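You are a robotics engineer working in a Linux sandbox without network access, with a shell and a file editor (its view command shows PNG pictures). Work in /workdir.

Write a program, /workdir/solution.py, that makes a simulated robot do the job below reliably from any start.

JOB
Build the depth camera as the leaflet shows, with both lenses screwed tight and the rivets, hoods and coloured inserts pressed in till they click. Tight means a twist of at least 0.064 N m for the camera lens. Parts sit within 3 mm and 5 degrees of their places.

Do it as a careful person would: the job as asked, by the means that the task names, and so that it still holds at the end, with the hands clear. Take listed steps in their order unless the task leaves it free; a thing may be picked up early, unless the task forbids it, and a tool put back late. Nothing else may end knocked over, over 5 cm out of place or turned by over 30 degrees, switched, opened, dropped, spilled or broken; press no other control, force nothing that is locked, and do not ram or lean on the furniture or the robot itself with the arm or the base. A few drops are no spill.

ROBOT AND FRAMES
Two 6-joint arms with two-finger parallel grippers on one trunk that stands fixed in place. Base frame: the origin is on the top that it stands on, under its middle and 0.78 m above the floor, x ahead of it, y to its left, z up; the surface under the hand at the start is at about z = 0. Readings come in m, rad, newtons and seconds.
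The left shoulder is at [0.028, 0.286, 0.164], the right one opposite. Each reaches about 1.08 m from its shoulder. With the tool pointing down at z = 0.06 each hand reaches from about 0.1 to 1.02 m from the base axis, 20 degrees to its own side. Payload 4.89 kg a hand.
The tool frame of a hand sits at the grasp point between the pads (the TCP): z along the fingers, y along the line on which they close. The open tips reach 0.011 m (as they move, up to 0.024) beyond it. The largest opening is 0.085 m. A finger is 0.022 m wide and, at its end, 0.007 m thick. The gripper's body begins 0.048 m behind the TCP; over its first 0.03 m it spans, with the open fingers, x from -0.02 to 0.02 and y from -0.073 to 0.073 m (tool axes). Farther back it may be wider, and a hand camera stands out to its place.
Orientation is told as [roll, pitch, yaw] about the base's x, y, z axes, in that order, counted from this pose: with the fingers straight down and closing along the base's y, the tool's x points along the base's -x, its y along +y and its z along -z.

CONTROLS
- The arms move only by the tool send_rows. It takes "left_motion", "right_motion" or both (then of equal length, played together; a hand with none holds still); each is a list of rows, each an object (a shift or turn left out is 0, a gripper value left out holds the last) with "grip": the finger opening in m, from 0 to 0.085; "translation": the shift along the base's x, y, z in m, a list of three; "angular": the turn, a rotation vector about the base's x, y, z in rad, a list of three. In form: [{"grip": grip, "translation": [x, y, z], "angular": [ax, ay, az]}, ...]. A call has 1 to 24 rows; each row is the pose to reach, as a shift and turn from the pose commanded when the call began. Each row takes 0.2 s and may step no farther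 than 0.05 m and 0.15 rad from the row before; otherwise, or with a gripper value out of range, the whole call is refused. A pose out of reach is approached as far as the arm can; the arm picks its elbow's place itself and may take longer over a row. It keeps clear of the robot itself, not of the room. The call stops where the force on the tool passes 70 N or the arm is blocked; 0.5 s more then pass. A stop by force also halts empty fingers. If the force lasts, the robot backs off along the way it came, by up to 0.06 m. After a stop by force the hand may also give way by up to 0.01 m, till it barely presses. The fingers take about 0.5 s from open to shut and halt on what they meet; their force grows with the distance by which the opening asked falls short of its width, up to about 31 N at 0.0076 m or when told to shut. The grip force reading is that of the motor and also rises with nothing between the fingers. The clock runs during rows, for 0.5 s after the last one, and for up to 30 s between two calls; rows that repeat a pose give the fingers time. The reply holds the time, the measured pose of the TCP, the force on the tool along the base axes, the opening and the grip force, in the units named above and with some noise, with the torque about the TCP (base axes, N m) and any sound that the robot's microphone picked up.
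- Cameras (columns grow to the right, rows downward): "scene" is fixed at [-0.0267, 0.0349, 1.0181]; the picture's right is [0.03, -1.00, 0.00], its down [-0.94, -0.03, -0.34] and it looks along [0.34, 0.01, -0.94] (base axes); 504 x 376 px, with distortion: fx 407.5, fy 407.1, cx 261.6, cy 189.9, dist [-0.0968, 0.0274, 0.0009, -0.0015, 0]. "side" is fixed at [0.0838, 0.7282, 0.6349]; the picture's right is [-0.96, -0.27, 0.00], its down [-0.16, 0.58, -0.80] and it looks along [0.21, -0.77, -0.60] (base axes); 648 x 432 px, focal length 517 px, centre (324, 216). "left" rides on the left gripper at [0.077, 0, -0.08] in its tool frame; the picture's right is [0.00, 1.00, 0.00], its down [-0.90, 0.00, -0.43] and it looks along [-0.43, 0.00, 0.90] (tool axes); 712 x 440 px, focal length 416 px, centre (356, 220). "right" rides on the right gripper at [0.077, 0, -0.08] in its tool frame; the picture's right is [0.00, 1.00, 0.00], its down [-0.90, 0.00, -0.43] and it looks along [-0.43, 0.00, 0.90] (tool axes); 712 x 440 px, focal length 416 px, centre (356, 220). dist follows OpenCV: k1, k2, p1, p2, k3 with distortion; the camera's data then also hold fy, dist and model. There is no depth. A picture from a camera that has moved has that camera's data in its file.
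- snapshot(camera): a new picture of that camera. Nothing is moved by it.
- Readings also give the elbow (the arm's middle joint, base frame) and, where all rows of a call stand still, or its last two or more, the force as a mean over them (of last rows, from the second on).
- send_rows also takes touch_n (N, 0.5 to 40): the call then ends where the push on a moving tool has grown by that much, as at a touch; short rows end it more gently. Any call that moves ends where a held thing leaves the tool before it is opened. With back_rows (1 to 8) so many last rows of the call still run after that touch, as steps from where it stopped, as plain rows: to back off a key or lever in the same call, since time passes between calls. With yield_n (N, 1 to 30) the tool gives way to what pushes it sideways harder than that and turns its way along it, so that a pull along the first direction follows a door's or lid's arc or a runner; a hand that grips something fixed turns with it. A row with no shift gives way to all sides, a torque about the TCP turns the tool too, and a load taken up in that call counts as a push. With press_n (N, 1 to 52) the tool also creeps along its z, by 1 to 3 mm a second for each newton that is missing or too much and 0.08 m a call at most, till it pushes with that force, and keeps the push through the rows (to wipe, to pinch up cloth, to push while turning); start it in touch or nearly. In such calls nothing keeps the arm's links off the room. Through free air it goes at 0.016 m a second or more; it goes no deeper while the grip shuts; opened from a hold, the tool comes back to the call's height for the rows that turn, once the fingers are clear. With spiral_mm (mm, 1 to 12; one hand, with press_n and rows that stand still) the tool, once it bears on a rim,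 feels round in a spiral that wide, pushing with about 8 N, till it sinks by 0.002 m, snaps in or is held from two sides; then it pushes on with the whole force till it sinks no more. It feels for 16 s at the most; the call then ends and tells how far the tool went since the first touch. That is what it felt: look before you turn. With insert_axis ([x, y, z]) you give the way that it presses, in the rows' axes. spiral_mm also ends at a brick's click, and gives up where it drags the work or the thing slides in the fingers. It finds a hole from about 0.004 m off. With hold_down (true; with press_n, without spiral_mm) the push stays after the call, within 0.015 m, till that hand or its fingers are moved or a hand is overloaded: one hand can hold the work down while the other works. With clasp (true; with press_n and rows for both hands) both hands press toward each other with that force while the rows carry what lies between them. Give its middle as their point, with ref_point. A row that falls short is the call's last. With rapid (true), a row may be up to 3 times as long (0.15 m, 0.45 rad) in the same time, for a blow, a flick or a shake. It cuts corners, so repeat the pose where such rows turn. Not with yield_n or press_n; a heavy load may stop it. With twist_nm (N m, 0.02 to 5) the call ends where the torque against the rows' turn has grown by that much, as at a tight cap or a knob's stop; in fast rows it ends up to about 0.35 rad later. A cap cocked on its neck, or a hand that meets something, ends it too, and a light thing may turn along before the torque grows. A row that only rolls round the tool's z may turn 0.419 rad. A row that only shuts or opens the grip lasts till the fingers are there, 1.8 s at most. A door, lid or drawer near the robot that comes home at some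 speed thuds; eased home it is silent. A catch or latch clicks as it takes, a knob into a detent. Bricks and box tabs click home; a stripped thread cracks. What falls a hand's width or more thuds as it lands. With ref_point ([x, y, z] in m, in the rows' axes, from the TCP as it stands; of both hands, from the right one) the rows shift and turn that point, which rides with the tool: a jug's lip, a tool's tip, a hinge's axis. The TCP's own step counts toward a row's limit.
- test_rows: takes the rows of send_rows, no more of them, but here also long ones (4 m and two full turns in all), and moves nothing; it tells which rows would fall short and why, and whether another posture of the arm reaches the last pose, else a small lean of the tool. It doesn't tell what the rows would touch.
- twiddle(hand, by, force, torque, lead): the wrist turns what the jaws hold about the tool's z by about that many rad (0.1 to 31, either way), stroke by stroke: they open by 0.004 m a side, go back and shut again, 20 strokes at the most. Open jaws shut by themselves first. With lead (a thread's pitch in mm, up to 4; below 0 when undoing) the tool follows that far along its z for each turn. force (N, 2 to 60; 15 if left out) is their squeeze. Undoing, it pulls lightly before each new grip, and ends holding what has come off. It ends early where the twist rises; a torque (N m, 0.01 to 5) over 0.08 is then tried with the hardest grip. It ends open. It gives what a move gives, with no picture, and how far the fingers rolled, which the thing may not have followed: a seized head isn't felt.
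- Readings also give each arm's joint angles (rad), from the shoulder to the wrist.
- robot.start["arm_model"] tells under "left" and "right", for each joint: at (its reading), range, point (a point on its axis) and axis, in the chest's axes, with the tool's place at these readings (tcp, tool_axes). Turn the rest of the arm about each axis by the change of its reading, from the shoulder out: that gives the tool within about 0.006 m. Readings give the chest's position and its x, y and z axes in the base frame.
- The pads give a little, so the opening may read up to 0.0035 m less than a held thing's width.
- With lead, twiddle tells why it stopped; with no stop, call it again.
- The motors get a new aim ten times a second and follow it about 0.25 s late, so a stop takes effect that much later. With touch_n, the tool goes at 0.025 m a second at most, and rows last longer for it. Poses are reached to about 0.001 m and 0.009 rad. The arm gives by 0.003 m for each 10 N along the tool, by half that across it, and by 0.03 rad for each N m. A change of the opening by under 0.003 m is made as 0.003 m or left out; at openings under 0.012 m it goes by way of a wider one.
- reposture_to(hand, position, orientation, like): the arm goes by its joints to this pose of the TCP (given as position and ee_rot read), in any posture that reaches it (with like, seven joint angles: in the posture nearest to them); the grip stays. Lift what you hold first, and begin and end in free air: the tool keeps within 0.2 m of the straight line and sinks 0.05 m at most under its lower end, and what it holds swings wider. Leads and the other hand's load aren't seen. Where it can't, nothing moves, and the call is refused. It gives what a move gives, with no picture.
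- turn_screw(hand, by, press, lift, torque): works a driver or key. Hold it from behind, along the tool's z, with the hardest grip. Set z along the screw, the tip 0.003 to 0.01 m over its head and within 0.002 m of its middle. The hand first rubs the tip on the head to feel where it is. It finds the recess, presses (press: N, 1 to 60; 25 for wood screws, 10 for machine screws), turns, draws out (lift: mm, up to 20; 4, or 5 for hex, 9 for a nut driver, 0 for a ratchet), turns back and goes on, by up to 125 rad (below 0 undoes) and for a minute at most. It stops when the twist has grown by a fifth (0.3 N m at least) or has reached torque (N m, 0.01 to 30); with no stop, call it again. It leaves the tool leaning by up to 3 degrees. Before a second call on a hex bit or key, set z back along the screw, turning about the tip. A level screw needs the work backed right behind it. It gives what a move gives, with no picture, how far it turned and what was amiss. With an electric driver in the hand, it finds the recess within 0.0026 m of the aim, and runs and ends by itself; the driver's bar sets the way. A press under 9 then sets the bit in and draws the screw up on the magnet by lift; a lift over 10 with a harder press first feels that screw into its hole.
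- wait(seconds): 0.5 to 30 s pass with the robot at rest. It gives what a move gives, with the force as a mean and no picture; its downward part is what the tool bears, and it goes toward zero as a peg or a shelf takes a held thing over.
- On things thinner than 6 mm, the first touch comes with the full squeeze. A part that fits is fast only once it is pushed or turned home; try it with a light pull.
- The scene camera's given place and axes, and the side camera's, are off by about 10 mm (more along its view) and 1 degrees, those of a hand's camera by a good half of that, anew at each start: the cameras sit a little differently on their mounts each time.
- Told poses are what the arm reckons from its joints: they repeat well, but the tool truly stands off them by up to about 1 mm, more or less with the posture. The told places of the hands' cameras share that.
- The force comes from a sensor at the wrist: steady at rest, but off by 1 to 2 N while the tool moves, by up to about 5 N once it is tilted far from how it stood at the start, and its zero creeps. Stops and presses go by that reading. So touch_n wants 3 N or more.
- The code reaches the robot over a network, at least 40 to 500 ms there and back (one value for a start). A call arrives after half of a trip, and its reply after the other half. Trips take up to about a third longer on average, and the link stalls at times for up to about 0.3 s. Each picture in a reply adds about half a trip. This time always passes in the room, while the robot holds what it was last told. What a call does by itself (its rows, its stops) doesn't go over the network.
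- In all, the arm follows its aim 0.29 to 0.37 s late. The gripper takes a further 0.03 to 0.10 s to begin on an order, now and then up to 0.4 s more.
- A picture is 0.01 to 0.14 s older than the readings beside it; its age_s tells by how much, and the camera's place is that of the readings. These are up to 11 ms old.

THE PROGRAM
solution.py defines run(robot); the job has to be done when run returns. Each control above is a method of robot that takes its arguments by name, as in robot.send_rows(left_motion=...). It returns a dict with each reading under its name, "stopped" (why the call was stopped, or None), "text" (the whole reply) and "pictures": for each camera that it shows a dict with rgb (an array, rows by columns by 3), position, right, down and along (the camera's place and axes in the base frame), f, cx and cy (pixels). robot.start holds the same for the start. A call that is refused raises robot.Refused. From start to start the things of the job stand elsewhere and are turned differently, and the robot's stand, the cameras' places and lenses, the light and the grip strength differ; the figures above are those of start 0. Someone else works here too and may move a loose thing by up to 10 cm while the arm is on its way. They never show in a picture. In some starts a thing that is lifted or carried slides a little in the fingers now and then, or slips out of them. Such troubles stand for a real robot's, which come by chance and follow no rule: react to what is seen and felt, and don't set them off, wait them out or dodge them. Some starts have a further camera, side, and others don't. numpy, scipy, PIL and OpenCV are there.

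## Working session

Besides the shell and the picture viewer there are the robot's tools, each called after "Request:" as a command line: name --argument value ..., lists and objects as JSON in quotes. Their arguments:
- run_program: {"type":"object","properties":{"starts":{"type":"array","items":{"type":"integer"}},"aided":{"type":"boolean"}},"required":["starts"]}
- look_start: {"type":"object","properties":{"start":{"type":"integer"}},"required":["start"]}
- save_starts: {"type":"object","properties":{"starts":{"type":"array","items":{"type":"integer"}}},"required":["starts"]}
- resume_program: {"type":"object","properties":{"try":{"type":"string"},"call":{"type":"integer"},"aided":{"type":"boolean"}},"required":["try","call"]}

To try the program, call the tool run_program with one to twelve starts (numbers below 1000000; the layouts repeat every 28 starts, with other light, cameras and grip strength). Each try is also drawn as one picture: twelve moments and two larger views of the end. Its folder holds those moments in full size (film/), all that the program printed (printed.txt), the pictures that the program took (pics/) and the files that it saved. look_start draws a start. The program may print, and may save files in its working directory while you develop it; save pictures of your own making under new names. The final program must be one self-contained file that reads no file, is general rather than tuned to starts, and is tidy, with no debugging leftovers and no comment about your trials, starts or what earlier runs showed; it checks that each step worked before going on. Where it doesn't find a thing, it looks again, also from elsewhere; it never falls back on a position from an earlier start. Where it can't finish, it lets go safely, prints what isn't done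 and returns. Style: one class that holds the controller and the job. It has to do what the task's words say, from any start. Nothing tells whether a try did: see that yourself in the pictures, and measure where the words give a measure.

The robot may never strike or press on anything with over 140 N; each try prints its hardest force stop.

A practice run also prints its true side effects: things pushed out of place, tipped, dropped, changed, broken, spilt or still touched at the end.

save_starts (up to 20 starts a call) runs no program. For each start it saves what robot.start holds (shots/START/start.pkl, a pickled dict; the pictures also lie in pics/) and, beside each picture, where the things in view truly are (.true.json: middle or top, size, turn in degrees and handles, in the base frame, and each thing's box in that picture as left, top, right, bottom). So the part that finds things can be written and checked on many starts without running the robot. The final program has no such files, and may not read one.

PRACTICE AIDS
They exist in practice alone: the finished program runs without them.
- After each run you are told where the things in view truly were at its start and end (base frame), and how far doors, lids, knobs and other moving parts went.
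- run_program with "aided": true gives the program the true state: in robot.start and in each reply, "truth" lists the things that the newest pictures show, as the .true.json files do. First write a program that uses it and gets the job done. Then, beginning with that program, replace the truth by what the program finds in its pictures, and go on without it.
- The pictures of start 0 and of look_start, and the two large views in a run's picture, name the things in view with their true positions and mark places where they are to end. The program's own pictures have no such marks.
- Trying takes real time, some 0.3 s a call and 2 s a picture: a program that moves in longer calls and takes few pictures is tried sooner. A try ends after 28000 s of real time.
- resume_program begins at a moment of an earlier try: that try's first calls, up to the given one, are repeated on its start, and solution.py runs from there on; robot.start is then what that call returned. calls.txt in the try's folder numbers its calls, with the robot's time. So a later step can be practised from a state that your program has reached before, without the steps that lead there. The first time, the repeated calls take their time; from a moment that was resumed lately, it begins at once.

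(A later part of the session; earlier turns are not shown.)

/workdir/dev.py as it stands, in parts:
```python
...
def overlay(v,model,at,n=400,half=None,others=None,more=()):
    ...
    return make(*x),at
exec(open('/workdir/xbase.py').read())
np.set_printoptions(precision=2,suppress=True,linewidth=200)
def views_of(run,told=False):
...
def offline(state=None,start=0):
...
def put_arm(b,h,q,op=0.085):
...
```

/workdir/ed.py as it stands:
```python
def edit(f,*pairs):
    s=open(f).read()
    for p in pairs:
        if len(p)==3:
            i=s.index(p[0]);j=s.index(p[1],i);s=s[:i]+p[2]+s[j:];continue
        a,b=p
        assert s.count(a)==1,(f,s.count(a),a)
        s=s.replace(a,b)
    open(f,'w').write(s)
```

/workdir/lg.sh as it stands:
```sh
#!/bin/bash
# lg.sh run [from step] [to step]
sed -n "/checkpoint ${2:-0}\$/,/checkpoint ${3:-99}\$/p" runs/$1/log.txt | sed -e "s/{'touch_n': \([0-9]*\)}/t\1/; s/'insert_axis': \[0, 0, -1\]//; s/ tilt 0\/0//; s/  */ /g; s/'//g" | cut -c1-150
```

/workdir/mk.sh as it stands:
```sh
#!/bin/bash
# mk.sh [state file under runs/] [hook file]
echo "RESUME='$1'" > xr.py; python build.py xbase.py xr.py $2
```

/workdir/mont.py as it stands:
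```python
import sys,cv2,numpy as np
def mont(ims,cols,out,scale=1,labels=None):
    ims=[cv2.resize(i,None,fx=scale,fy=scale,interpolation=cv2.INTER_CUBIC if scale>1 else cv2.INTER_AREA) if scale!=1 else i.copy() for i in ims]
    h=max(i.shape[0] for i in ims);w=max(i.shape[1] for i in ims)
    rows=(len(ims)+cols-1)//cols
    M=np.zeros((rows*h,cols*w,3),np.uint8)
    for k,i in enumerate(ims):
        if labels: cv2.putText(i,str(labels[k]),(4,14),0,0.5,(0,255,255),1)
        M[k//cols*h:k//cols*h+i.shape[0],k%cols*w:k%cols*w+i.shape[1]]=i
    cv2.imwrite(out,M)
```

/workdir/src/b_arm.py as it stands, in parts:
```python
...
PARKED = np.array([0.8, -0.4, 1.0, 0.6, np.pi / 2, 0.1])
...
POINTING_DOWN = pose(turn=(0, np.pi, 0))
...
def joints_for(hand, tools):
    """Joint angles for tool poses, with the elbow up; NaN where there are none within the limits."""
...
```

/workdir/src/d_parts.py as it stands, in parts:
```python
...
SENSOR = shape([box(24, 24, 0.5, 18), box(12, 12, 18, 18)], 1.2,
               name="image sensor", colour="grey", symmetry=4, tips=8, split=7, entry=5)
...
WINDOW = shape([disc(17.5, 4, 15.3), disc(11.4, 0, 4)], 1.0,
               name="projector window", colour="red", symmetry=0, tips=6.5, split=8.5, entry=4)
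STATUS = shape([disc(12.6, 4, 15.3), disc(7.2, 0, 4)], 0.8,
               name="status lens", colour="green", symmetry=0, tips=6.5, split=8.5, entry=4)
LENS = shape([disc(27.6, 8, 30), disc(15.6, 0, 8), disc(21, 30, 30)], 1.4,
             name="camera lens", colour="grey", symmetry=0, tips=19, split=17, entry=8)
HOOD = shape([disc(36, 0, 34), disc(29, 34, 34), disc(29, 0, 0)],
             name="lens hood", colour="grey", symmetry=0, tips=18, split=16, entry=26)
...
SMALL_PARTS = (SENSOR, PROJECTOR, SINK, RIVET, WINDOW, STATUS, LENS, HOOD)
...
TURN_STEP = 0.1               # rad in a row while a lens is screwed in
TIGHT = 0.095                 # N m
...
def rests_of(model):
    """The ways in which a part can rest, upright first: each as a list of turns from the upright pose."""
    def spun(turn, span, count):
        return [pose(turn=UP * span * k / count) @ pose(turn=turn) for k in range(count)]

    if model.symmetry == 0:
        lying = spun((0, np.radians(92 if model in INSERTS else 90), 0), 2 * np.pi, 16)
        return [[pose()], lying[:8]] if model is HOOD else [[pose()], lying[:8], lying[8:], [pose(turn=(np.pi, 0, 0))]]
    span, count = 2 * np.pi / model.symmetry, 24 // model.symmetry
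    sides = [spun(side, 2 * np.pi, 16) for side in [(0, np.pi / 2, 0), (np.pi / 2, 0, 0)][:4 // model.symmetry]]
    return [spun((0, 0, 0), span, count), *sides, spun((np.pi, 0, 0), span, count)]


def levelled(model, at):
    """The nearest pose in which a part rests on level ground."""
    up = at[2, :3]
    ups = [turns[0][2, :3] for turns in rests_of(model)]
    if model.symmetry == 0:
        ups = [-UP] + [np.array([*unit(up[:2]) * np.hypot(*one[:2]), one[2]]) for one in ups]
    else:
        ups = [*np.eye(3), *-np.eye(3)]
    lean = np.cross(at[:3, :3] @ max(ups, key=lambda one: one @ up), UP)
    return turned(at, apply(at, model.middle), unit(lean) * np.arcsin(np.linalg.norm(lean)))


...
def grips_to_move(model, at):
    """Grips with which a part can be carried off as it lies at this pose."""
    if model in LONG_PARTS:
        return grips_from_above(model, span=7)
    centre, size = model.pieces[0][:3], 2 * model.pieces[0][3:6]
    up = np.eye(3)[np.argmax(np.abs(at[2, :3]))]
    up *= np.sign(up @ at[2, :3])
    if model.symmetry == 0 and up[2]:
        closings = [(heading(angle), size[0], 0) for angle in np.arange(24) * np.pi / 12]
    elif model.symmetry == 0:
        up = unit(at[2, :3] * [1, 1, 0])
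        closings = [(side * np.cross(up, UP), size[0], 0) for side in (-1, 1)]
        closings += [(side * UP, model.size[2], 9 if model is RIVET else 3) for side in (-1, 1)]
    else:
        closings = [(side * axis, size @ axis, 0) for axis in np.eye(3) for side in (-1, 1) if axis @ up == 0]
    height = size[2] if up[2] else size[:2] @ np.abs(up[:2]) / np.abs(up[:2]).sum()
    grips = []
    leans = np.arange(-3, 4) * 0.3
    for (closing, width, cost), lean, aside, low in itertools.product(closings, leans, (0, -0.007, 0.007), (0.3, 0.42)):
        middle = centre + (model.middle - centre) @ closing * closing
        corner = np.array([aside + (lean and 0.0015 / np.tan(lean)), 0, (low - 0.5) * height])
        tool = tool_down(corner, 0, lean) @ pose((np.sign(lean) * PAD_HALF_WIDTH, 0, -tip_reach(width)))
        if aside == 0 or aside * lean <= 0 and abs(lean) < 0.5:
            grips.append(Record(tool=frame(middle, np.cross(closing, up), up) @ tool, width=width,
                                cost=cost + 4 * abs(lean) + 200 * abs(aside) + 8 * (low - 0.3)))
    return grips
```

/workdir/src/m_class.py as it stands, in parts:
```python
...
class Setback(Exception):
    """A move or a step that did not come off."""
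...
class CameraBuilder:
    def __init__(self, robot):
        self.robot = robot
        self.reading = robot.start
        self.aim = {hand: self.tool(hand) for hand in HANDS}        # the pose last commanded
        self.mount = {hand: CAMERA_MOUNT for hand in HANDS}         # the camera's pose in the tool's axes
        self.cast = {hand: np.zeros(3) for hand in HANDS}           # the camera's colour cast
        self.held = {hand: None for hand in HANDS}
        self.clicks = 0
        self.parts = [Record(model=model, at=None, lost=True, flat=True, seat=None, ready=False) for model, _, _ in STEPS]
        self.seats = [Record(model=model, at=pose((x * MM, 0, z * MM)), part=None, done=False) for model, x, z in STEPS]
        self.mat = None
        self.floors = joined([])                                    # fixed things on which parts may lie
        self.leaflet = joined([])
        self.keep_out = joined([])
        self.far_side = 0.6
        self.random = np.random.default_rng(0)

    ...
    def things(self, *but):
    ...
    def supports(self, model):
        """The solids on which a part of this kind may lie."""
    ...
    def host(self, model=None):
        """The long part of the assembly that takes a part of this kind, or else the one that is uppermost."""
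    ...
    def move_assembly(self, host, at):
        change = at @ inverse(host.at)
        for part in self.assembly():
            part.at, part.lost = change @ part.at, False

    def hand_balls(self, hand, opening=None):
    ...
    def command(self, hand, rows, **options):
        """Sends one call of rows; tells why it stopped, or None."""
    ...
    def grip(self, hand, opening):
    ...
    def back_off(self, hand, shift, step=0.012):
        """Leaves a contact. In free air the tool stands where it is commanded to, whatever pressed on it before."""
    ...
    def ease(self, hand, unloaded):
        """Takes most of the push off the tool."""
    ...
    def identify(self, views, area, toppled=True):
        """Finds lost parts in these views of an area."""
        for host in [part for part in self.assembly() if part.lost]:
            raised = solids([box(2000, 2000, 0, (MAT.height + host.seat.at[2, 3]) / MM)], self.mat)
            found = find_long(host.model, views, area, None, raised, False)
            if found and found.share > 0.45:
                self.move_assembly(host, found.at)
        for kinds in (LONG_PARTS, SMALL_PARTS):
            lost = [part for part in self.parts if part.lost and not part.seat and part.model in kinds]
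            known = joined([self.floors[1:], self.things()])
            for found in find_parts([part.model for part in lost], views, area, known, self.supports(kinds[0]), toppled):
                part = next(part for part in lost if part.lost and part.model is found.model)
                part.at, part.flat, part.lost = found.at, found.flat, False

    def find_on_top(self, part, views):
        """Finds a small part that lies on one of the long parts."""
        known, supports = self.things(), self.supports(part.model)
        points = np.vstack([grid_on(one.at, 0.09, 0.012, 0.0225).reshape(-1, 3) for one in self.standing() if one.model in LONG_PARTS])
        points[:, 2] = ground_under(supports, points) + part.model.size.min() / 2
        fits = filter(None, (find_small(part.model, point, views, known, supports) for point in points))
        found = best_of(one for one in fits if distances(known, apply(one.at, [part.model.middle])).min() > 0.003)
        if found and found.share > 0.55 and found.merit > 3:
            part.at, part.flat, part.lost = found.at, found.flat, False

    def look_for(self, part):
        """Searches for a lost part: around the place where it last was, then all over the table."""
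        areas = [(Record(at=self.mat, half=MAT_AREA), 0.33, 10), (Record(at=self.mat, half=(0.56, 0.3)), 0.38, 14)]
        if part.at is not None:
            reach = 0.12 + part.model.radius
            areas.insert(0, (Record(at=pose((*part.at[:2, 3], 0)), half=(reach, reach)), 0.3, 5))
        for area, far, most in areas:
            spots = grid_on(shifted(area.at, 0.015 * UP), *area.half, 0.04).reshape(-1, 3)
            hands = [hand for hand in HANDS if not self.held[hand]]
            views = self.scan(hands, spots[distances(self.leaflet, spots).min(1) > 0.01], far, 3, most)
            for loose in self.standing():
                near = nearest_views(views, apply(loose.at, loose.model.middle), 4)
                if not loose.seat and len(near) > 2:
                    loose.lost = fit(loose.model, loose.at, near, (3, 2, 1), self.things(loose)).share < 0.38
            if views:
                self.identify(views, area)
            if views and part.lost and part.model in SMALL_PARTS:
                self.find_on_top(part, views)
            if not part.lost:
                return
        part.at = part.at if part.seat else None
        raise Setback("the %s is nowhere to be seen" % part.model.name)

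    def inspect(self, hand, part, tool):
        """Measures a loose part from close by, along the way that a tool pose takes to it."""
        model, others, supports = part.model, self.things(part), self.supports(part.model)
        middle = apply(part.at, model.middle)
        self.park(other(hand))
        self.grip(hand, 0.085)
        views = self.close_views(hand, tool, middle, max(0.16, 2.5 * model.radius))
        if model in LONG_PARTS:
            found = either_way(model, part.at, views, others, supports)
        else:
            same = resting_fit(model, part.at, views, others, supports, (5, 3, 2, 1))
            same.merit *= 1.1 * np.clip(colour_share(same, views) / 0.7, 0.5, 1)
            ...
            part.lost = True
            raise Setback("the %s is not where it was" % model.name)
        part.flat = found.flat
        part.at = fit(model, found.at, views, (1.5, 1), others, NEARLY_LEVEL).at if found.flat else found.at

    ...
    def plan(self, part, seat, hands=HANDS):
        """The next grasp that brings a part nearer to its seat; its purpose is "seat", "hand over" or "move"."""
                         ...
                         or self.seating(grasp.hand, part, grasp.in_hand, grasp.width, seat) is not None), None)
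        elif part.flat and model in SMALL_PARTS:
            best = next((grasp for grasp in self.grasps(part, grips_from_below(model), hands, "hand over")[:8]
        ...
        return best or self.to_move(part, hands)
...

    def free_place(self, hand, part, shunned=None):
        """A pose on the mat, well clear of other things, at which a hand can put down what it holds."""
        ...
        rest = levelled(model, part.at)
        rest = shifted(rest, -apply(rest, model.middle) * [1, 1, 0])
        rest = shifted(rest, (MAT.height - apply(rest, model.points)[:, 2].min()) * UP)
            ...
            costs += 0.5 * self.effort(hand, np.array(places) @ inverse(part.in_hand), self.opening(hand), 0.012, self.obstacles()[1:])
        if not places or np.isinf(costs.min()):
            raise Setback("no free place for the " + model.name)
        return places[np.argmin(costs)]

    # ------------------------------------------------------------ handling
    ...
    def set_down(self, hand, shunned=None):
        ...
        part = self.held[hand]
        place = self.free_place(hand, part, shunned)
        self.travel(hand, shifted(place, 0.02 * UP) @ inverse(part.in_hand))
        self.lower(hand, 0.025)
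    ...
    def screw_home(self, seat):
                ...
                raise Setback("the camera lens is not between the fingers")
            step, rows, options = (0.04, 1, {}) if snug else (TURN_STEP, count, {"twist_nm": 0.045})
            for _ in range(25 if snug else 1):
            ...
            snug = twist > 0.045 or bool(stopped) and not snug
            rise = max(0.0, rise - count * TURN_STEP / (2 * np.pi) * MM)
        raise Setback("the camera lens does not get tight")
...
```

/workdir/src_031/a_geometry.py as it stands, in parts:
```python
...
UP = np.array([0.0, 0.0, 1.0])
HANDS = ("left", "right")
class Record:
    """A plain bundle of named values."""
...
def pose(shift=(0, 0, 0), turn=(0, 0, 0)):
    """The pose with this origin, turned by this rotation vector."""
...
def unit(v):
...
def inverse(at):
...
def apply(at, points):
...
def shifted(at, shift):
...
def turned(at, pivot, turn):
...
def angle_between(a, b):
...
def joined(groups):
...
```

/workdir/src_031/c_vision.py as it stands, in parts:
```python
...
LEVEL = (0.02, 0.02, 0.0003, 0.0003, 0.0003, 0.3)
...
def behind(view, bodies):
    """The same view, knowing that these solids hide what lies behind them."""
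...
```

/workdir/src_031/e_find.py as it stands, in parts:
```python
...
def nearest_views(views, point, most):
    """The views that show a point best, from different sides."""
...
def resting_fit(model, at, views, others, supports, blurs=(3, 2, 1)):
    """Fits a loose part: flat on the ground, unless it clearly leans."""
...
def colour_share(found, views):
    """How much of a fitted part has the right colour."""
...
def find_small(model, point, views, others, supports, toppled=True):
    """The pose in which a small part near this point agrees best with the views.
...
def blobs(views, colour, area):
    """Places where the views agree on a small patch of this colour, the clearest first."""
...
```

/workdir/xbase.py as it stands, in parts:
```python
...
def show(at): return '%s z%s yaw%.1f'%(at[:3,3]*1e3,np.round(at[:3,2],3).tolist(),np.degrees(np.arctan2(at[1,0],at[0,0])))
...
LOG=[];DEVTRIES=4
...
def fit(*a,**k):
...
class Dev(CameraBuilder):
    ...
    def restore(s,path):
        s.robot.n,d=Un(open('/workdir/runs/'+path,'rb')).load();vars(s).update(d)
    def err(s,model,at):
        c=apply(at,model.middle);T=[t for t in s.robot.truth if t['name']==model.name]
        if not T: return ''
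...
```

View /workdir/view/a.png

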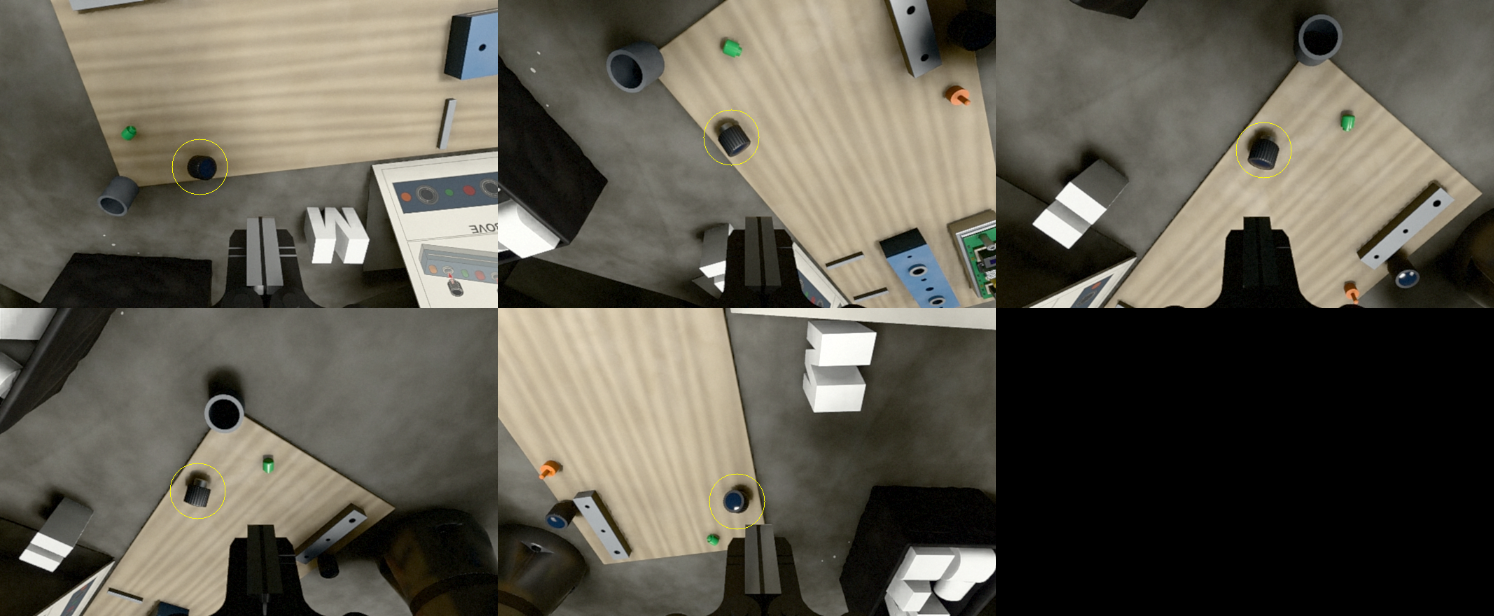

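```bash
cd /workdir && cat > t.py <<'E'
exec(open('dev.py').read())
V=[v for v in views_of('034') if v.n>295]
b=offline('031_start1/state_6.pkl',1)
for v in V: v.cast=v.extra['cast'];v.mat=b.mat
b.parts[6].at=pose((0.2921,0.030,0.0059),UP*np.radians(-87.8))
p=b.parts[11];p.lost=True;p.at=pose((0.3824,-0.3159,0.0069))
reach=0.12+p.model.radius;area=Record(at=pose((*p.at[:2,3],0)),half=(reach,reach))
known=joined([b.floors[1:],b.things()]);sup=b.supports(SENSOR)
for pt in blobs([behind(v,known) for v in V],'grey',area):
    print(pt*1e3)
    for m in SMALL_PARTS:
        if m.colour=='grey':
            f=find_small(m,pt,V,known,sup,True)
            if f: print('   ',m.name,'%.2f %.2f'%(f.share,f.merit),show(f.at))
E
python t.py | head -40
```

```text
[ 395.79 -340.51   13.  ]
    image sensor 0.27 -2.30 [ 385.34 -339.     18.44] z[0.998, -0.061, -0.0] yaw-135.2
    heat sink 0.26 -2.65 [ 397.42 -338.65   23.33] z[0.0, 0.0, -1.0] yaw17.7
    camera lens 0.32 -1.08 [ 375.67 -340.83   19.93] z[0.988, 0.154, 0.0] yaw-81.2
    lens hood 0.18 -5.75 [ 389.22 -340.35   23.9 ] z[0.951, -0.308, -0.0] yaw72.1
[ 511.79 -230.51   13.  ]
    image sensor 0.21 -4.11 [ 508.38 -221.05   12.16] z[0.988, -0.155, -0.0] yaw84.9
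    heat sink 0.42 1.45 [ 509.82 -218.89   13.83] z[0.986, -0.166, -0.0] yaw80.5
    camera lens 0.17 -5.61 [ 517.39 -227.31   13.62] z[-1.0, 0.014, -0.0] yaw87.9
    lens hood 0.19 -5.50 [ 525.2  -221.9    17.97] z[-0.936, 0.352, 0.0] yaw-112.8
[ 505.79 -172.51   13.  ]
    image sensor 0.33 -0.56 [ 507.16 -185.02   11.45] z[-0.999, 0.032, -0.0] yaw43.4
    heat sink 0.45 2.07 [ 506.44 -182.88    9.77] z[-1.0, 0.024, -0.0] yaw-4.8
    camera lens 0.17 -4.80 [ 482.43 -162.78   13.68] z[0.999, -0.053, -0.0] yaw87.0
    lens hood 0.20 -4.33 [ 492.48 -159.63   18.07] z[0.988, -0.157, -0.0] yaw81.0
[ 453.79 -460.51   13.  ]
    image sensor 0.16 -3.18 [ 441.42 -462.15   18.  ] z[0.0, 0.0, -1.0] yaw58.6
    heat sink 0.19 -2.90 [ 440.82 -459.39   17.1 ] z[0.0, 0.0, -1.0] yaw59.7
    camera lens 0.21 -2.48 [ 423.91 -457.98   13.78] z[0.923, -0.384, -0.0] yaw67.5
    lens hood 0.14 -5.54 [ 459.34 -489.39   17.67] z[-0.679, 0.734, -0.0] yaw27.0
[ 453.79 -436.51   13.  ]
    image sensor 0.15 -4.18 [ 455.82 -432.96   12.08] z[-0.785, -0.62, 0.0] yaw-94.6
    heat sink 0.25 -2.21 [ 450.24 -429.81   14.07] z[-0.798, -0.602, -0.0] yaw-53.0
    camera lens 0.13 -4.72 [ 432.  -447.4   13.9] z[0.568, 0.823, -0.0] yaw145.4
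    lens hood 0.14 -5.78 [ 441.77 -447.     17.92] z[0.914, 0.405, 0.0] yaw-66.0
[ 425.79 -412.51   13.  ]
    image sensor 0.30 -1.25 [ 405.75 -404.4    20.83] z[0.983, -0.001, -0.186] yaw-176.8
    heat sink 0.53 1.21 [ 407.1  -402.54   21.91] z[0.985, -0.0, -0.17] yaw176.4
    camera lens 0.20 -4.09 [ 395.77 -417.24   19.88] z[1.0, 0.011, -0.0] yaw90.8
    lens hood 0.13 -5.66 [ 413.69 -441.3    24.24] z[-0.238, 0.971, -0.0] yaw-166.2
```

```bash
cd /workdir && cat > t.py <<'E'
exec(open('dev.py').read())
V=[v for v in views_of('034') if v.n>295]
b=offline('031_start1/state_6.pkl',1)
for v in V: v.cast=v.extra['cast'];v.mat=b.mat
known=joined([b.floors[1:],b.things(b.parts[11])]);sup=b.supports(SENSOR)
at=pose((0.395,-0.342,0.006))
f=fit(LENS,at,V,(3,2,1),known,LEVEL);print(f.share,show(f.at),[fit(LENS,f.at,[v],(1,),known,[1e-5]*6).share for v in V])
f=resting_fit(LENS,at,V,known,sup);print(f.share,f.merit,show(f.at),colour_share(f,V))
print(len(nearest_views(V,np.array([0.39579,-0.34051,0.013]),6)))
print([t for t in V[-1].extra['truth'] if 'camera lens' in t['name']])
cv2.imwrite('view/a.png',np.hstack([overlay(v,LENS,f.at,300) for v in V]))
E
python t.py
```

```text
0.2730982121109231 [ 394.15 -340.7     5.42] z[0.0, 0.0, 1.0] yaw0.0 [np.float64(0.21320979127861392), np.float64(0.27477621443234723), np.float64(0.317458556335826), np.float64(0.39449658348971023), np.float64(0.19011554988468812)]
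0.2574117071314512 -2.95025345749633 [ 394.35 -339.81    5.55] z[0.0, 0.0, 1.0] yaw0.1 0.99985033
5
[{'name': 'camera lens', 'centre': [0.171, -0.323, 0.021], 'size': [0.028, 0.028, 0.03], 'yaw': -63.0, 'tilt': 0, 'foot_top_z': [0.006, 0.036]}, {'name': 'camera lens', 'centre': [0.395, -0.342, 0.021], 'size': [0.028, 0.028, 0.03], 'yaw': 66.0, 'tilt': 49, 'foot_top_z': [-0.003, 0.045]}]
```

```bash
cd /workdir && cat > t.py <<'E'
from ed import edit
edit('src/d_parts.py',
("""        return [[pose()], lying[:8]] if model is HOOD else [[pose()], lying[:8], lying[8:], [pose(turn=(np.pi, 0, 0))]]
""","""        on_stub = [spun((0, np.radians(51), 0), 2 * np.pi, 16)] if model in (LENS, WINDOW, STATUS) else []
        return [[pose()], lying[:8]] + ([] if model is HOOD else [lying[8:], [pose(turn=(np.pi, 0, 0))], *on_stub])
"""),
("""    lean = np.cross(at[:3, :3] @ max(ups, key=lambda one: one @ up), UP)
    return turned(at, apply(at, model.middle), unit(lean) * np.arcsin(np.linalg.norm(lean)))
""","""    return righted(model, at, max(ups, key=lambda one: one @ up))
"""),
("def levelled(model, at):",'''def righted(model, at, up):
    """A part turned the shortest way till this direction of its own points upward."""
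    up = at[:3, :3] @ up
    return turned(at, apply(at, model.middle), unit(np.cross(up, UP)) * angle_between(up, UP))


def levelled(model, at):'''),
("""    up = np.eye(3)[np.argmax(np.abs(at[2, :3]))]
""","""    up = UP.copy() if abs(at[2, 2]) > 0.5 else np.eye(3)[np.argmax(np.abs(at[2, :3]))]
"""))
edit('src/m_class.py',
("seat=None, ready=False) for","seat=None, ready=False, searches=0) for"),
("""        fits = filter(None, (find_small(part.model, point, views, known, supports) for point in points))
""","""        fits = filter(None, (find_small(part.model, point, views, known, supports)
                             for point in points if len(nearest_views(views, point, 3)) == 3))
"""),
('''        """Searches for a lost part: around the place where it last was, then all over the table."""''',
'''        """Searches for a lost part: around the place where it last was, then all over the table.

        After a find that came to nothing, the next search starts out wider.
        """'''),
("        for area, far, most in areas:\n","        part.searches += 1\n        for area, far, most in areas[(part.searches - 1) % len(areas):]:\n"),
("        part.flat = found.flat\n        part.at = fit(","        part.flat, part.searches = found.flat, 0\n        part.at = fit("),
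("            part.at, part.lost = change @ part.at, False\n","            part.at, part.lost = change @ part.at, False\n"),
("""        self.move_assembly(host, found.at)

    # ------------------------------------------------------------ choosing""","""        self.move_assembly(host, found.at)
        host.searches = 0

    # ------------------------------------------------------------ choosing"""),
("        elif part.flat and model in SMALL_PARTS:","        elif part.flat and part.at[2, 2] < 0.5 and model in SMALL_PARTS:"),
("    def free_place(self, hand, part, shunned=None):","        rest = shifted(rest, -apply",'''    def free_place(self, hand, part, rest, shunned):
        """A pose on the mat, well clear of other things, at which a hand can put down its part to rest so; or None."""
        model = part.model
'''),
("""        if not places or np.isinf(costs.min()):
            raise Setback("no free place for the " + model.name)
        return places[np.argmin(costs)]
""","""        return places[np.argmin(costs)] if places and np.isfinite(costs.min()) else None
"""),
("""        place = self.free_place(hand, part, shunned)
""","""        rests = [righted(part.model, part.at, UP)] if part.at[2, 2] > 0.5 else []
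        rests += [levelled(part.model, at) for at in (part.at, POINTING_DOWN @ part.in_hand)]
        places = (self.free_place(hand, part, rest, shunned) for rest in rests)
        place = next((place for place in places if place is not None), None)
        if place is None:
            raise Setback("no free place for the " + part.model.name)
"""))
edit('xbase.py',("vars(s).update(d)\n","vars(s).update(d)\n        for p in s.parts: vars(p).setdefault('searches',0)\n"))
E
python t.py; cat > t.py <<'E'
exec(open('dev.py').read())
V=[v for v in views_of('034') if v.n>295]
b=offline('031_start1/state_6.pkl',1)
for h in HANDS: put_arm(b,h,PARKED)
for v in V: v.cast=v.extra['cast'];v.mat=b.mat
b.parts[6].at=pose((0.2921,0.030,0.0059),UP*np.radians(-87.8))
p=b.parts[11];p.lost=True;p.at=pose((0.3824,-0.3159,0.0069))
reach=0.12+p.model.radius;area=Record(at=pose((*p.at[:2,3],0)),half=(reach,reach))
b.identify(V,area);print(p.lost,p.flat,show(p.at),LOG[-1].share)
g=b.plan(p,b.seats[11]);print(g.purpose,g.hand,g.cost,show(g.tool))
p.in_hand=g.in_hand;b.held[g.hand]=p;put_arm(b,g.hand,joints_for(g.hand,shifted(g.tool,.04*UP))[0],0.0276)
pl=b.free_place(g.hand,p,righted(LENS,p.at,UP),None);print(show(pl),show(pl@inverse(p.in_hand)))
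cv2.imwrite('view/a.png',np.hstack([overlay(v,LENS,p.at,300) for v in V]))
E
python t.py
```

```text
False True [ 397.4  -353.42   12.3 ] z[-0.18, 0.756, 0.629] yaw112.5 0.18393329654703666
move right 0.5760676049650899 [ 390.45 -324.32   36.52] z[0.18, -0.756, -0.629] yaw112.5
[ 341.35 -182.74    6.  ] z[0.0, 0.0, 1.0] yaw-160.8 [ 341.35 -182.74   44.49] z[-0.0, -0.0, -1.0] yaw-160.8
```

```bash
cd /workdir && ./lg.sh 031_start2 11 12 | cut -c1-110; ./lg.sh 031_start3 12 13 | cut -c1-110 | tail -14; grep -n "moment" -r x[2-7].py xlib.py | head
```

```text
515 926 == checkpoint 11
523 941 inspect r camera lens flat share 0.66 moved [ 0.7 -0. -0.2] err[ 0.9 -0.3 -0.6]
523 941 take seat r cost -2.0 lean 0.00 open 28/42
534 961 host cover 3 shares [0.72, 0.84] moved [0.4 0.1 0. ] err[ 0.6 0.5 -0.5]
534 961 hold [-0. 0. -0.2] dip 0.0 after err[ 0.7 0.5 -0.1]
541 972 cmd r t4 [341.3 -7.5 95.4] F [0.7 0.3 0.5] Mz -0.02 9 ; 
541 972 release at [ 0.4 -0.1 3.3] F [0.7 0.3 0.5]
550 982 host cover 3 shares [0.72, 0.87] moved [ 0.2 -0.3 0. ] err[ 0.8 0.2 -0.5]
550 982 confirm share 0.64 [-0. -0. 3.2] err[ 0.5 0.2 -3.5]
556 998 cmd r {press_n: 5, twist_nm: 0.045} [341.2 -7.7 95.2] F [-1. 0.4 4.7] Mz -0.01 
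563 1018 cmd r {press_n: 5, twist_nm: 0.045} [341.4 -7.5 94.2] F [-0.4 0.1 5.3] Mz 0.01 
569 1036 cmd r {press_n: 5, twist_nm: 0.045} [341.5 -7.7 94. ] F [-0.7 -0.8 5.2] Mz -0.01 
578 1057 cmd r {press_n: 5, twist_nm: 0.045} [341.5 -7.7 94.4] F [ 0.9 -0.5 5.2] Mz -0.02 
589 1082 cmd r {press_n: 5, twist_nm: 0.045} [341.3 -7.8 93.2] F [ 0.5 -0.2 5.4] Mz 0.0 
594 1096 cmd r {press_n: 5, twist_nm: 0.045} [341.5 -7.2 94.2] F [ 0.4 -0.3 5.6] Mz -0.02 
600 1114 cmd r {press_n: 5, twist_nm: 0.045} [341.6 -7.6 92.9] F [-0.3 3.8 4.8] Mz 0.0 
605 1131 cmd r {press_n: 5, twist_nm: 0.045} [341.6 -7.6 92.4] F [2.8 3.2 6. ] Mz -0.01 
611 1142 cmd r {press_n: 5, twist_nm: 0.045} [341.1 -8.1 92. ] F [1.1 0.8 0.5] Mz -0.12 3 the torque grew by t
619 1152 screwed
619 1152 == checkpoint 12
667 1421 release at [0. 0. 3.7] F [ 0.5 -1.4 1.7]
676 1434 host cover 3 shares [0.76, 0.9] moved [-0.2 0.3 -0.2] err[ 0.7 0.2 -0.8]
676 1434 confirm share 0.68 [ 0.1 -0.1 3.9] err[ 0.1 0.2 -3.7]
682 1455 cmd r {press_n: 5, twist_nm: 0.045} [273.1 -40.6 94.4] F [ 0. -3.5 4.1] Mz 0.04 
689 1478 cmd r {press_n: 5, twist_nm: 0.045} [273. -40.6 94.3] F [ 0.5 -2.9 4.2] Mz 0.03 
696 1498 cmd r {press_n: 5, twist_nm: 0.045} [273.2 -40.7 94.2] F [-0.2 -2.9 4.3] Mz 0.0 
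700 1515 cmd r {press_n: 5, twist_nm: 0.045} [273.5 -40.8 93.6] F [-0.3 -2.7 3.8] Mz 0.03 
705 1530 cmd r {press_n: 5, twist_nm: 0.045} [273.3 -40.6 93.6] F [ 0.3 -3.2 4.5] Mz 0.04 
715 1556 cmd r {press_n: 5, twist_nm: 0.045} [273.4 -40.5 92.6] F [0.5 1.2 3.9] Mz 0.03 
720 1571 cmd r {press_n: 5, twist_nm: 0.045} [273.1 -40.8 92.8] F [ 0. -3.4 7. ] Mz 0.04 
725 1589 cmd r {press_n: 5, twist_nm: 0.045} [273.1 -40.4 92.6] F [-0.2 -3.3 3.9] Mz 0.05 
731 1602 cmd r {press_n: 5, twist_nm: 0.045} [273.1 -40.9 91.9] F [ 0. -2.6 1.9] Mz -0.03 4 the torque grew by
741 1618 screwed
741 1618 == checkpoint 13
```

```bash
cd /workdir && cat > t.py <<'E'
from ed import edit
edit('src/m_class.py',
("            step, rows, options = (0.04","            rise = max(0.0, rise",'''            if snug:
                twists = [0.0]
                while len(twists) < 26 and min(twists[-2:]) < TIGHT:
                    self.command(hand, [{"angular": [0, 0, -0.04]}] * 2, press_n=5)
                    twists.append(self.reading[hand + "_moment"][2] - untwisted)
                tight, snug = min(twists[-2:]) >= TIGHT, twists[-1] > 0.045
            else:
                rows = [{"angular": [0, 0, -TURN_STEP * min(k + 1, count)]} for k in range(count + 1)]
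                stopped = self.command(hand, rows, press_n=5, twist_nm=0.045)
                tight, snug = False, stopped or self.reading[hand + "_moment"][2] - untwisted > 0.045
            self.ease(hand, unloaded)
            self.grip(hand, LENS.size[1] + 0.01)
            if tight:
                return self.back_off(hand, 0.05 * UP)
'''))
E
python t.py; ./mk.sh; python names.py
```

```text
1960 lines
undefined hook run
unused persistent_id
unused persistent_load
attrs? set()
```

Request:
run_program --starts '[5,6,9,11,13,0]' --aided true

```text
start 5: the program ran to its end; ended at 1758 s after 836 calls; force stops 0; side effects: none; picture: runs/035_start5/film.png
truly, at the start (base frame, m): camera back middle [0.215, 0.197, 0.026], turned 0.0 degrees; circuit board middle [0.382, 0.202, 0.018], turned -90.0 degrees; image sensor middle [0.31, 0.26, 0.015], turned -52.0 degrees; image sensor middle [0.156, 0.279, 0.013], turned -155.0 degrees; dot projector middle [0.263, 0.072, 0.015], turned -161.0 degrees; heat sink middle [0.322, 0.337, 0.015], turned -174.0 degrees; camera cover middle [0.36, -0.179, 0.023], turned 95.0 degrees; push rivet middle [0.113, -0.024, 0.008], turned 5.0 degrees; camera lens middle [0.171, -0.111, 0.021], turned 158.0 degrees; lens hood middle [0.211, 0.372, 0.023], turned 140.0 degrees; push rivet middle [0.11, 0.016, 0.008], turned 1.0 degrees; camera lens middle [0.223, -0.079, 0.021], turned 79.0 degrees; lens hood middle [0.265, 0.123, 0.023], turned -116.0 degrees; projector window middle [0.314, 0.077, 0.014], turned 164.0 degrees; status lens middle [0.25, 0.004, 0.012], turned -89.0 degrees; letter m middle [0.511, 0.012, 0.03], turned -98.0 degrees
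truly, at the end (base frame, m): camera back middle [0.203, 0.15, 0.027], turned -90.0 degrees; circuit board middle [0.203, 0.149, 0.031], turned -91.0 degrees; image sensor middle [0.204, 0.201, 0.039], turned 0.0 degrees; image sensor middle [0.202, 0.097, 0.039], turned -1.0 degrees; dot projector middle [0.203, 0.165, 0.039], turned -72.0 degrees; heat sink middle [0.203, 0.133, 0.039], turned 89.0 degrees; camera cover middle [0.202, 0.149, 0.041], turned -90.0 degrees; push rivet middle [0.203, 0.236, 0.053], turned -21.0 degrees; camera lens middle [0.202, 0.097, 0.065], turned 77.0 degrees; lens hood middle [0.203, 0.201, 0.07], turned -162.0 degrees; push rivet middle [0.202, 0.064, 0.053], turned 167.0 degrees; camera lens middle [0.203, 0.201, 0.065], turned -2.0 degrees; lens hood middle [0.202, 0.097, 0.07], turned 153.0 degrees; projector window middle [0.202, 0.165, 0.057], turned -107.0 degrees; status lens middle [0.202, 0.133, 0.057], turned 136.0 degrees
Setback: the push rivet is not where it was
The depth camera is built.
calls 836 t 1757.5 cpu 163

start 6: the program ran to its end; ended at 1803 s after 989 calls; force stops 0; side effects: none; picture: runs/035_start6/film.png
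truly, at the start (base frame, m): camera back middle [0.22, 0.023, 0.026], turned 178.0 degrees; circuit board middle [0.382, 0.052, 0.018], turned -90.0 degrees; image sensor middle [0.193, 0.253, 0.015], turned -45.0 degrees; image sensor middle [0.282, 0.215, 0.015], turned -164.0 degrees; dot projector middle [0.215, -0.187, 0.015], turned -1.0 degrees; heat sink middle [0.295, 0.27, 0.012], turned -5.0 degrees; camera cover middle [0.382, -0.193, 0.023], turned -90.0 degrees; push rivet middle [0.178, -0.326, 0.019], turned -113.0 degrees; camera lens middle [0.395, -0.355, 0.021], turned 9.0 degrees; lens hood middle [0.208, -0.049, 0.023], turned -109.0 degrees; push rivet middle [0.341, -0.086, 0.019], turned 8.0 degrees; camera lens middle [0.168, -0.165, 0.021], turned 113.0 degrees; lens hood middle [0.314, -0.289, 0.023], turned -113.0 degrees; projector window middle [0.186, 0.211, 0.014], turned 24.0 degrees; status lens middle [0.236, -0.266, 0.012], turned 17.0 degrees; camera leaflet middle [0.525, 0.125, 0.133], turned -90.0 degrees
truly, at the end (base frame, m): camera back middle [0.293, 0.058, 0.027], turned 90.0 degrees; circuit board middle [0.293, 0.058, 0.031], turned 90.0 degrees; image sensor middle [0.293, 0.11, 0.039], turned -90.0 degrees; image sensor middle [0.293, 0.006, 0.039], turned 90.0 degrees; dot projector middle [0.292, 0.042, 0.039], turned -90.0 degrees; heat sink middle [0.293, 0.073, 0.039], turned 90.0 degrees; camera cover middle [0.292, 0.058, 0.041], turned 90.0 degrees; push rivet middle [0.293, 0.144, 0.053], turned -37.0 degrees; camera lens middle [0.292, 0.11, 0.065], turned -75.0 degrees; lens hood middle [0.292, 0.006, 0.07], turned 162.0 degrees; push rivet middle [0.293, -0.028, 0.053], turned 113.0 degrees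; camera lens middle [0.292, 0.006, 0.065], turned 29.0 degrees; lens hood middle [0.292, 0.11, 0.07], turned 158.0 degrees; projector window middle [0.292, 0.042, 0.057], turned -67.0 degrees; status lens middle [0.292, 0.074, 0.057], turned 27.0 degrees
The depth camera is built.
calls 989 t 1802.5 cpu 209

start 9: the program ran to its end; ended at 1848 s after 999 calls; force stops 0; side effects: none; picture: runs/035_start9/film.png
truly, at the start (base frame, m): camera back middle [0.223, -0.046, 0.026], turned -172.0 degrees; circuit board middle [0.382, 0.152, 0.018], turned -90.0 degrees; image sensor middle [0.223, 0.182, 0.015], turned 61.0 degrees; image sensor middle [0.145, 0.116, 0.009], turned -170.0 degrees; dot projector middle [0.303, 0.023, 0.015], turned 70.0 degrees; heat sink middle [0.317, 0.195, 0.015], turned -70.0 degrees; camera cover middle [0.382, -0.093, 0.023], turned -90.0 degrees; push rivet middle [0.306, 0.13, 0.019], turned 60.0 degrees; camera lens middle [0.309, -0.15, 0.021], turned 47.0 degrees; lens hood middle [0.173, 0.328, 0.023], turned 19.0 degrees; push rivet middle [0.236, -0.126, 0.019], turned 119.0 degrees; camera lens middle [0.447, -0.238, 0.014], turned -91.0 degrees; lens hood middle [0.298, -0.266, 0.023], turned -136.0 degrees; projector window middle [0.22, 0.342, 0.014], turned 71.0 degrees; status lens middle [0.168, -0.218, 0.012], turned -143.0 degrees; letter r middle [0.591, -0.254, 0.072], turned -101.0 degrees
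truly, at the end (base frame, m): camera back middle [0.223, 0.027, 0.027], turned -91.0 degrees; circuit board middle [0.224, 0.027, 0.031], turned -91.0 degrees; image sensor middle [0.223, -0.025, 0.039], turned 180.0 degrees; image sensor middle [0.225, 0.078, 0.039], turned -91.0 degrees; dot projector middle [0.224, 0.043, 0.039], turned 160.0 degrees; heat sink middle [0.223, 0.011, 0.039], turned 89.0 degrees; camera cover middle [0.224, 0.027, 0.041], turned -91.0 degrees; push rivet middle [0.224, 0.113, 0.053], turned 118.0 degrees; camera lens middle [0.224, 0.079, 0.065], turned -38.0 degrees; lens hood middle [0.223, -0.025, 0.07], turned 167.0 degrees; push rivet middle [0.222, -0.059, 0.053], turned -134.0 degrees; camera lens middle [0.223, -0.025, 0.065], turned 38.0 degrees; lens hood middle [0.224, 0.079, 0.07], turned -48.0 degrees; projector window middle [0.224, 0.043, 0.057], turned 147.0 degrees; status lens middle [0.223, 0.011, 0.057], turned -175.0 degrees
The depth camera is built.
calls 999 t 1848.1 cpu 157

start 11: the program ran to its end; ended at 1714 s after 976 calls; force stops 0; side effects: none; picture: runs/035_start11/film.png
truly, at the start (base frame, m): camera back middle [0.1, 0.143, 0.025], turned 89.0 degrees; circuit board middle [0.328, 0.135, 0.018], turned -90.0 degrees; image sensor middle [0.261, 0.066, 0.015], turned -177.0 degrees; image sensor middle [0.169, 0.327, 0.015], turned 25.0 degrees; dot projector middle [0.236, -0.085, 0.015], turned 138.0 degrees; heat sink middle [0.269, 0.356, 0.012], turned 156.0 degrees; camera cover middle [0.326, -0.11, 0.023], turned -90.0 degrees; push rivet middle [0.192, -0.255, 0.014], turned 113.0 degrees; camera lens middle [0.16, -0.129, 0.021], turned -168.0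 degrees; lens hood middle [0.203, 0.252, 0.023], turned -172.0 degrees; push rivet middle [0.216, -0.137, 0.014], turned -172.0 degrees; camera lens middle [0.378, -0.2, 0.015], turned 2.0 degrees; lens hood middle [0.336, -0.306, 0.023], turned 116.0 degrees; projector window middle [0.282, 0.304, 0.014], turned -70.0 degrees; status lens middle [0.125, -0.291, 0.012], turned 50.0 degrees; letter m middle [0.461, -0.038, 0.03], turned -98.0 degrees
truly, at the end (base frame, m): camera back middle [0.168, 0.05, 0.027], turned -90.0 degrees; circuit board middle [0.168, 0.05, 0.031], turned -91.0 degrees; image sensor middle [0.168, -0.002, 0.039], turned 89.0 degrees; image sensor middle [0.169, 0.102, 0.039], turned -1.0 degrees; dot projector middle [0.169, 0.066, 0.039], turned 47.0 degrees; heat sink middle [0.168, 0.034, 0.039], turned -91.0 degrees; camera cover middle [0.168, 0.05, 0.041], turned -90.0 degrees; push rivet middle [0.169, 0.136, 0.053], turned -37.0 degrees; camera lens middle [0.167, -0.002, 0.065], turned 110.0 degrees; lens hood middle [0.167, -0.002, 0.07], turned 112.0 degrees; push rivet middle [0.168, -0.036, 0.053], turned 10.0 degrees; camera lens middle [0.168, 0.102, 0.065], turned 95.0 degrees; lens hood middle [0.168, 0.102, 0.07], turned -155.0 degrees; projector window middle [0.168, 0.066, 0.057], turned -160.0 degrees; status lens middle [0.168, 0.034, 0.057], turned -155.0 degrees
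The depth camera is built.
calls 976 t 1714.1 cpu 186

start 13: the program ran to its end; ended at 1871 s after 973 calls; force stops 0; side effects: none; picture: runs/035_start13/film.png
truly, at the start (base frame, m): camera back middle [0.269, -0.032, 0.027], turned -87.0 degrees; circuit board middle [0.382, 0.152, 0.018], turned -90.0 degrees; image sensor middle [0.229, 0.226, 0.015], turned -166.0 degrees; image sensor middle [0.33, 0.174, 0.015], turned 4.0 degrees; dot projector middle [0.297, 0.104, 0.015], turned 61.0 degrees; heat sink middle [0.178, 0.366, 0.014], turned 25.0 degrees; camera cover middle [0.382, -0.093, 0.023], turned -90.0 degrees; push rivet middle [0.126, -0.089, 0.008], turned 128.0 degrees; camera lens middle [0.233, -0.33, 0.014], turned -1.0 degrees; lens hood middle [0.365, 0.277, 0.023], turned 87.0 degrees; push rivet middle [0.188, -0.324, 0.008], turned 151.0 degrees; camera lens middle [0.192, 0.068, 0.021], turned 145.0 degrees; lens hood middle [0.403, -0.274, 0.023], turned 19.0 degrees; projector window middle [0.172, 0.224, 0.014], turned 175.0 degrees; status lens middle [0.293, -0.273, 0.012], turned -154.0 degrees; camera leaflet middle [0.525, 0.225, 0.133], turned -90.0 degrees
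truly, at the end (base frame, m): camera back middle [0.282, -0.043, 0.027], turned -90.0 degrees; circuit board middle [0.281, -0.043, 0.031], turned -90.0 degrees; image sensor middle [0.281, 0.01, 0.039], turned -90.0 degrees; image sensor middle [0.281, -0.095, 0.039], turned -90.0 degrees; dot projector middle [0.281, -0.027, 0.039], turned 151.0 degrees; heat sink middle [0.281, -0.059, 0.039], turned 90.0 degrees; camera cover middle [0.282, -0.044, 0.041], turned -90.0 degrees; push rivet middle [0.282, 0.043, 0.053], turned -125.0 degrees; camera lens middle [0.282, -0.096, 0.065], turned -10.0 degrees; lens hood middle [0.282, -0.096, 0.07], turned 177.0 degrees; push rivet middle [0.282, -0.129, 0.053], turned -22.0 degrees; camera lens middle [0.282, 0.008, 0.065], turned 65.0 degrees; lens hood middle [0.282, 0.008, 0.07], turned 109.0 degrees; projector window middle [0.282, -0.028, 0.057], turned 85.0 degrees; status lens middle [0.282, -0.06, 0.057], turned -116.0 degrees
Setback: the circuit board does not sit in its place
Setback: the circuit board does not go in
Setback: the image sensor is not where it was
The depth camera is built.
calls 973 t 1871.1 cpu 179

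start 0: the program ran to its end; ended at 2667 s after 1116 calls; force stops 1, the hardest at 70 N; side effects: none; picture: runs/035_start0/film.png
truly, at the start (base frame, m): camera back middle [0.244, 0.001, 0.026], turned -20.0 degrees; circuit board middle [0.432, 0.102, 0.018], turned -90.0 degrees; image sensor middle [0.439, 0.32, 0.013], turned 7.0 degrees; image sensor middle [0.344, 0.134, 0.015], turned -56.0 degrees; dot projector middle [0.192, 0.173, 0.009], turned -90.0 degrees; heat sink middle [0.232, 0.227, 0.015], turned 136.0 degrees; camera cover middle [0.476, -0.187, 0.023], turned 88.0 degrees; push rivet middle [0.423, -0.229, 0.019], turned -28.0 degrees; camera lens middle [0.287, -0.183, 0.021], turned -105.0 degrees; lens hood middle [0.22, 0.316, 0.021], turned -153.0 degrees; push rivet middle [0.373, -0.236, 0.019], turned -25.0 degrees; camera lens middle [0.464, -0.345, 0.021], turned 53.0 degrees; lens hood middle [0.216, -0.31, 0.023], turned -29.0 degrees; projector window middle [0.326, 0.233, 0.014], turned 38.0 degrees; status lens middle [0.199, -0.183, 0.006], turned 121.0 degrees; letter r middle [0.641, -0.304, 0.072], turned -101.0 degrees
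truly, at the end (base frame, m): camera back middle [0.311, -0.024, 0.027], turned 90.0 degrees; circuit board middle [0.312, -0.024, 0.031], turned 90.0 degrees; image sensor middle [0.311, 0.027, 0.039], turned -180.0 degrees; image sensor middle [0.311, -0.077, 0.039], turned 0.0 degrees; dot projector middle [0.312, -0.041, 0.039], turned 124.0 degrees; heat sink middle [0.312, -0.009, 0.039], turned 90.0 degrees; camera cover middle [0.484, -0.198, 0.021], turned 93.0 degrees; push rivet middle [0.422, -0.229, 0.019], turned -28.0 degrees; camera lens middle [0.287, -0.183, 0.021], turned -105.0 degrees; lens hood middle [0.219, 0.316, 0.021], turned -155.0 degrees; push rivet middle [0.372, -0.236, 0.019], turned -25.0 degrees; camera lens middle [0.464, -0.345, 0.021], turned 53.0 degrees; lens hood middle [0.216, -0.31, 0.023], turned -29.0 degrees; projector window middle [0.326, 0.233, 0.014], turned 38.0 degrees; status lens middle [0.199, -0.183, 0.006], turned 121.0 degrees
Setback: no good grip on the camera cover
Setback: no good grip on the camera cover
Setback: no good grip on the camera cover
Setback: no good grip on the camera cover
Not done: camera cover, push rivet, push rivet, projector window, status lens, camera lens, camera lens, lens hood, lens hood
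calls 1116 t 2667.3 cpu 319
```

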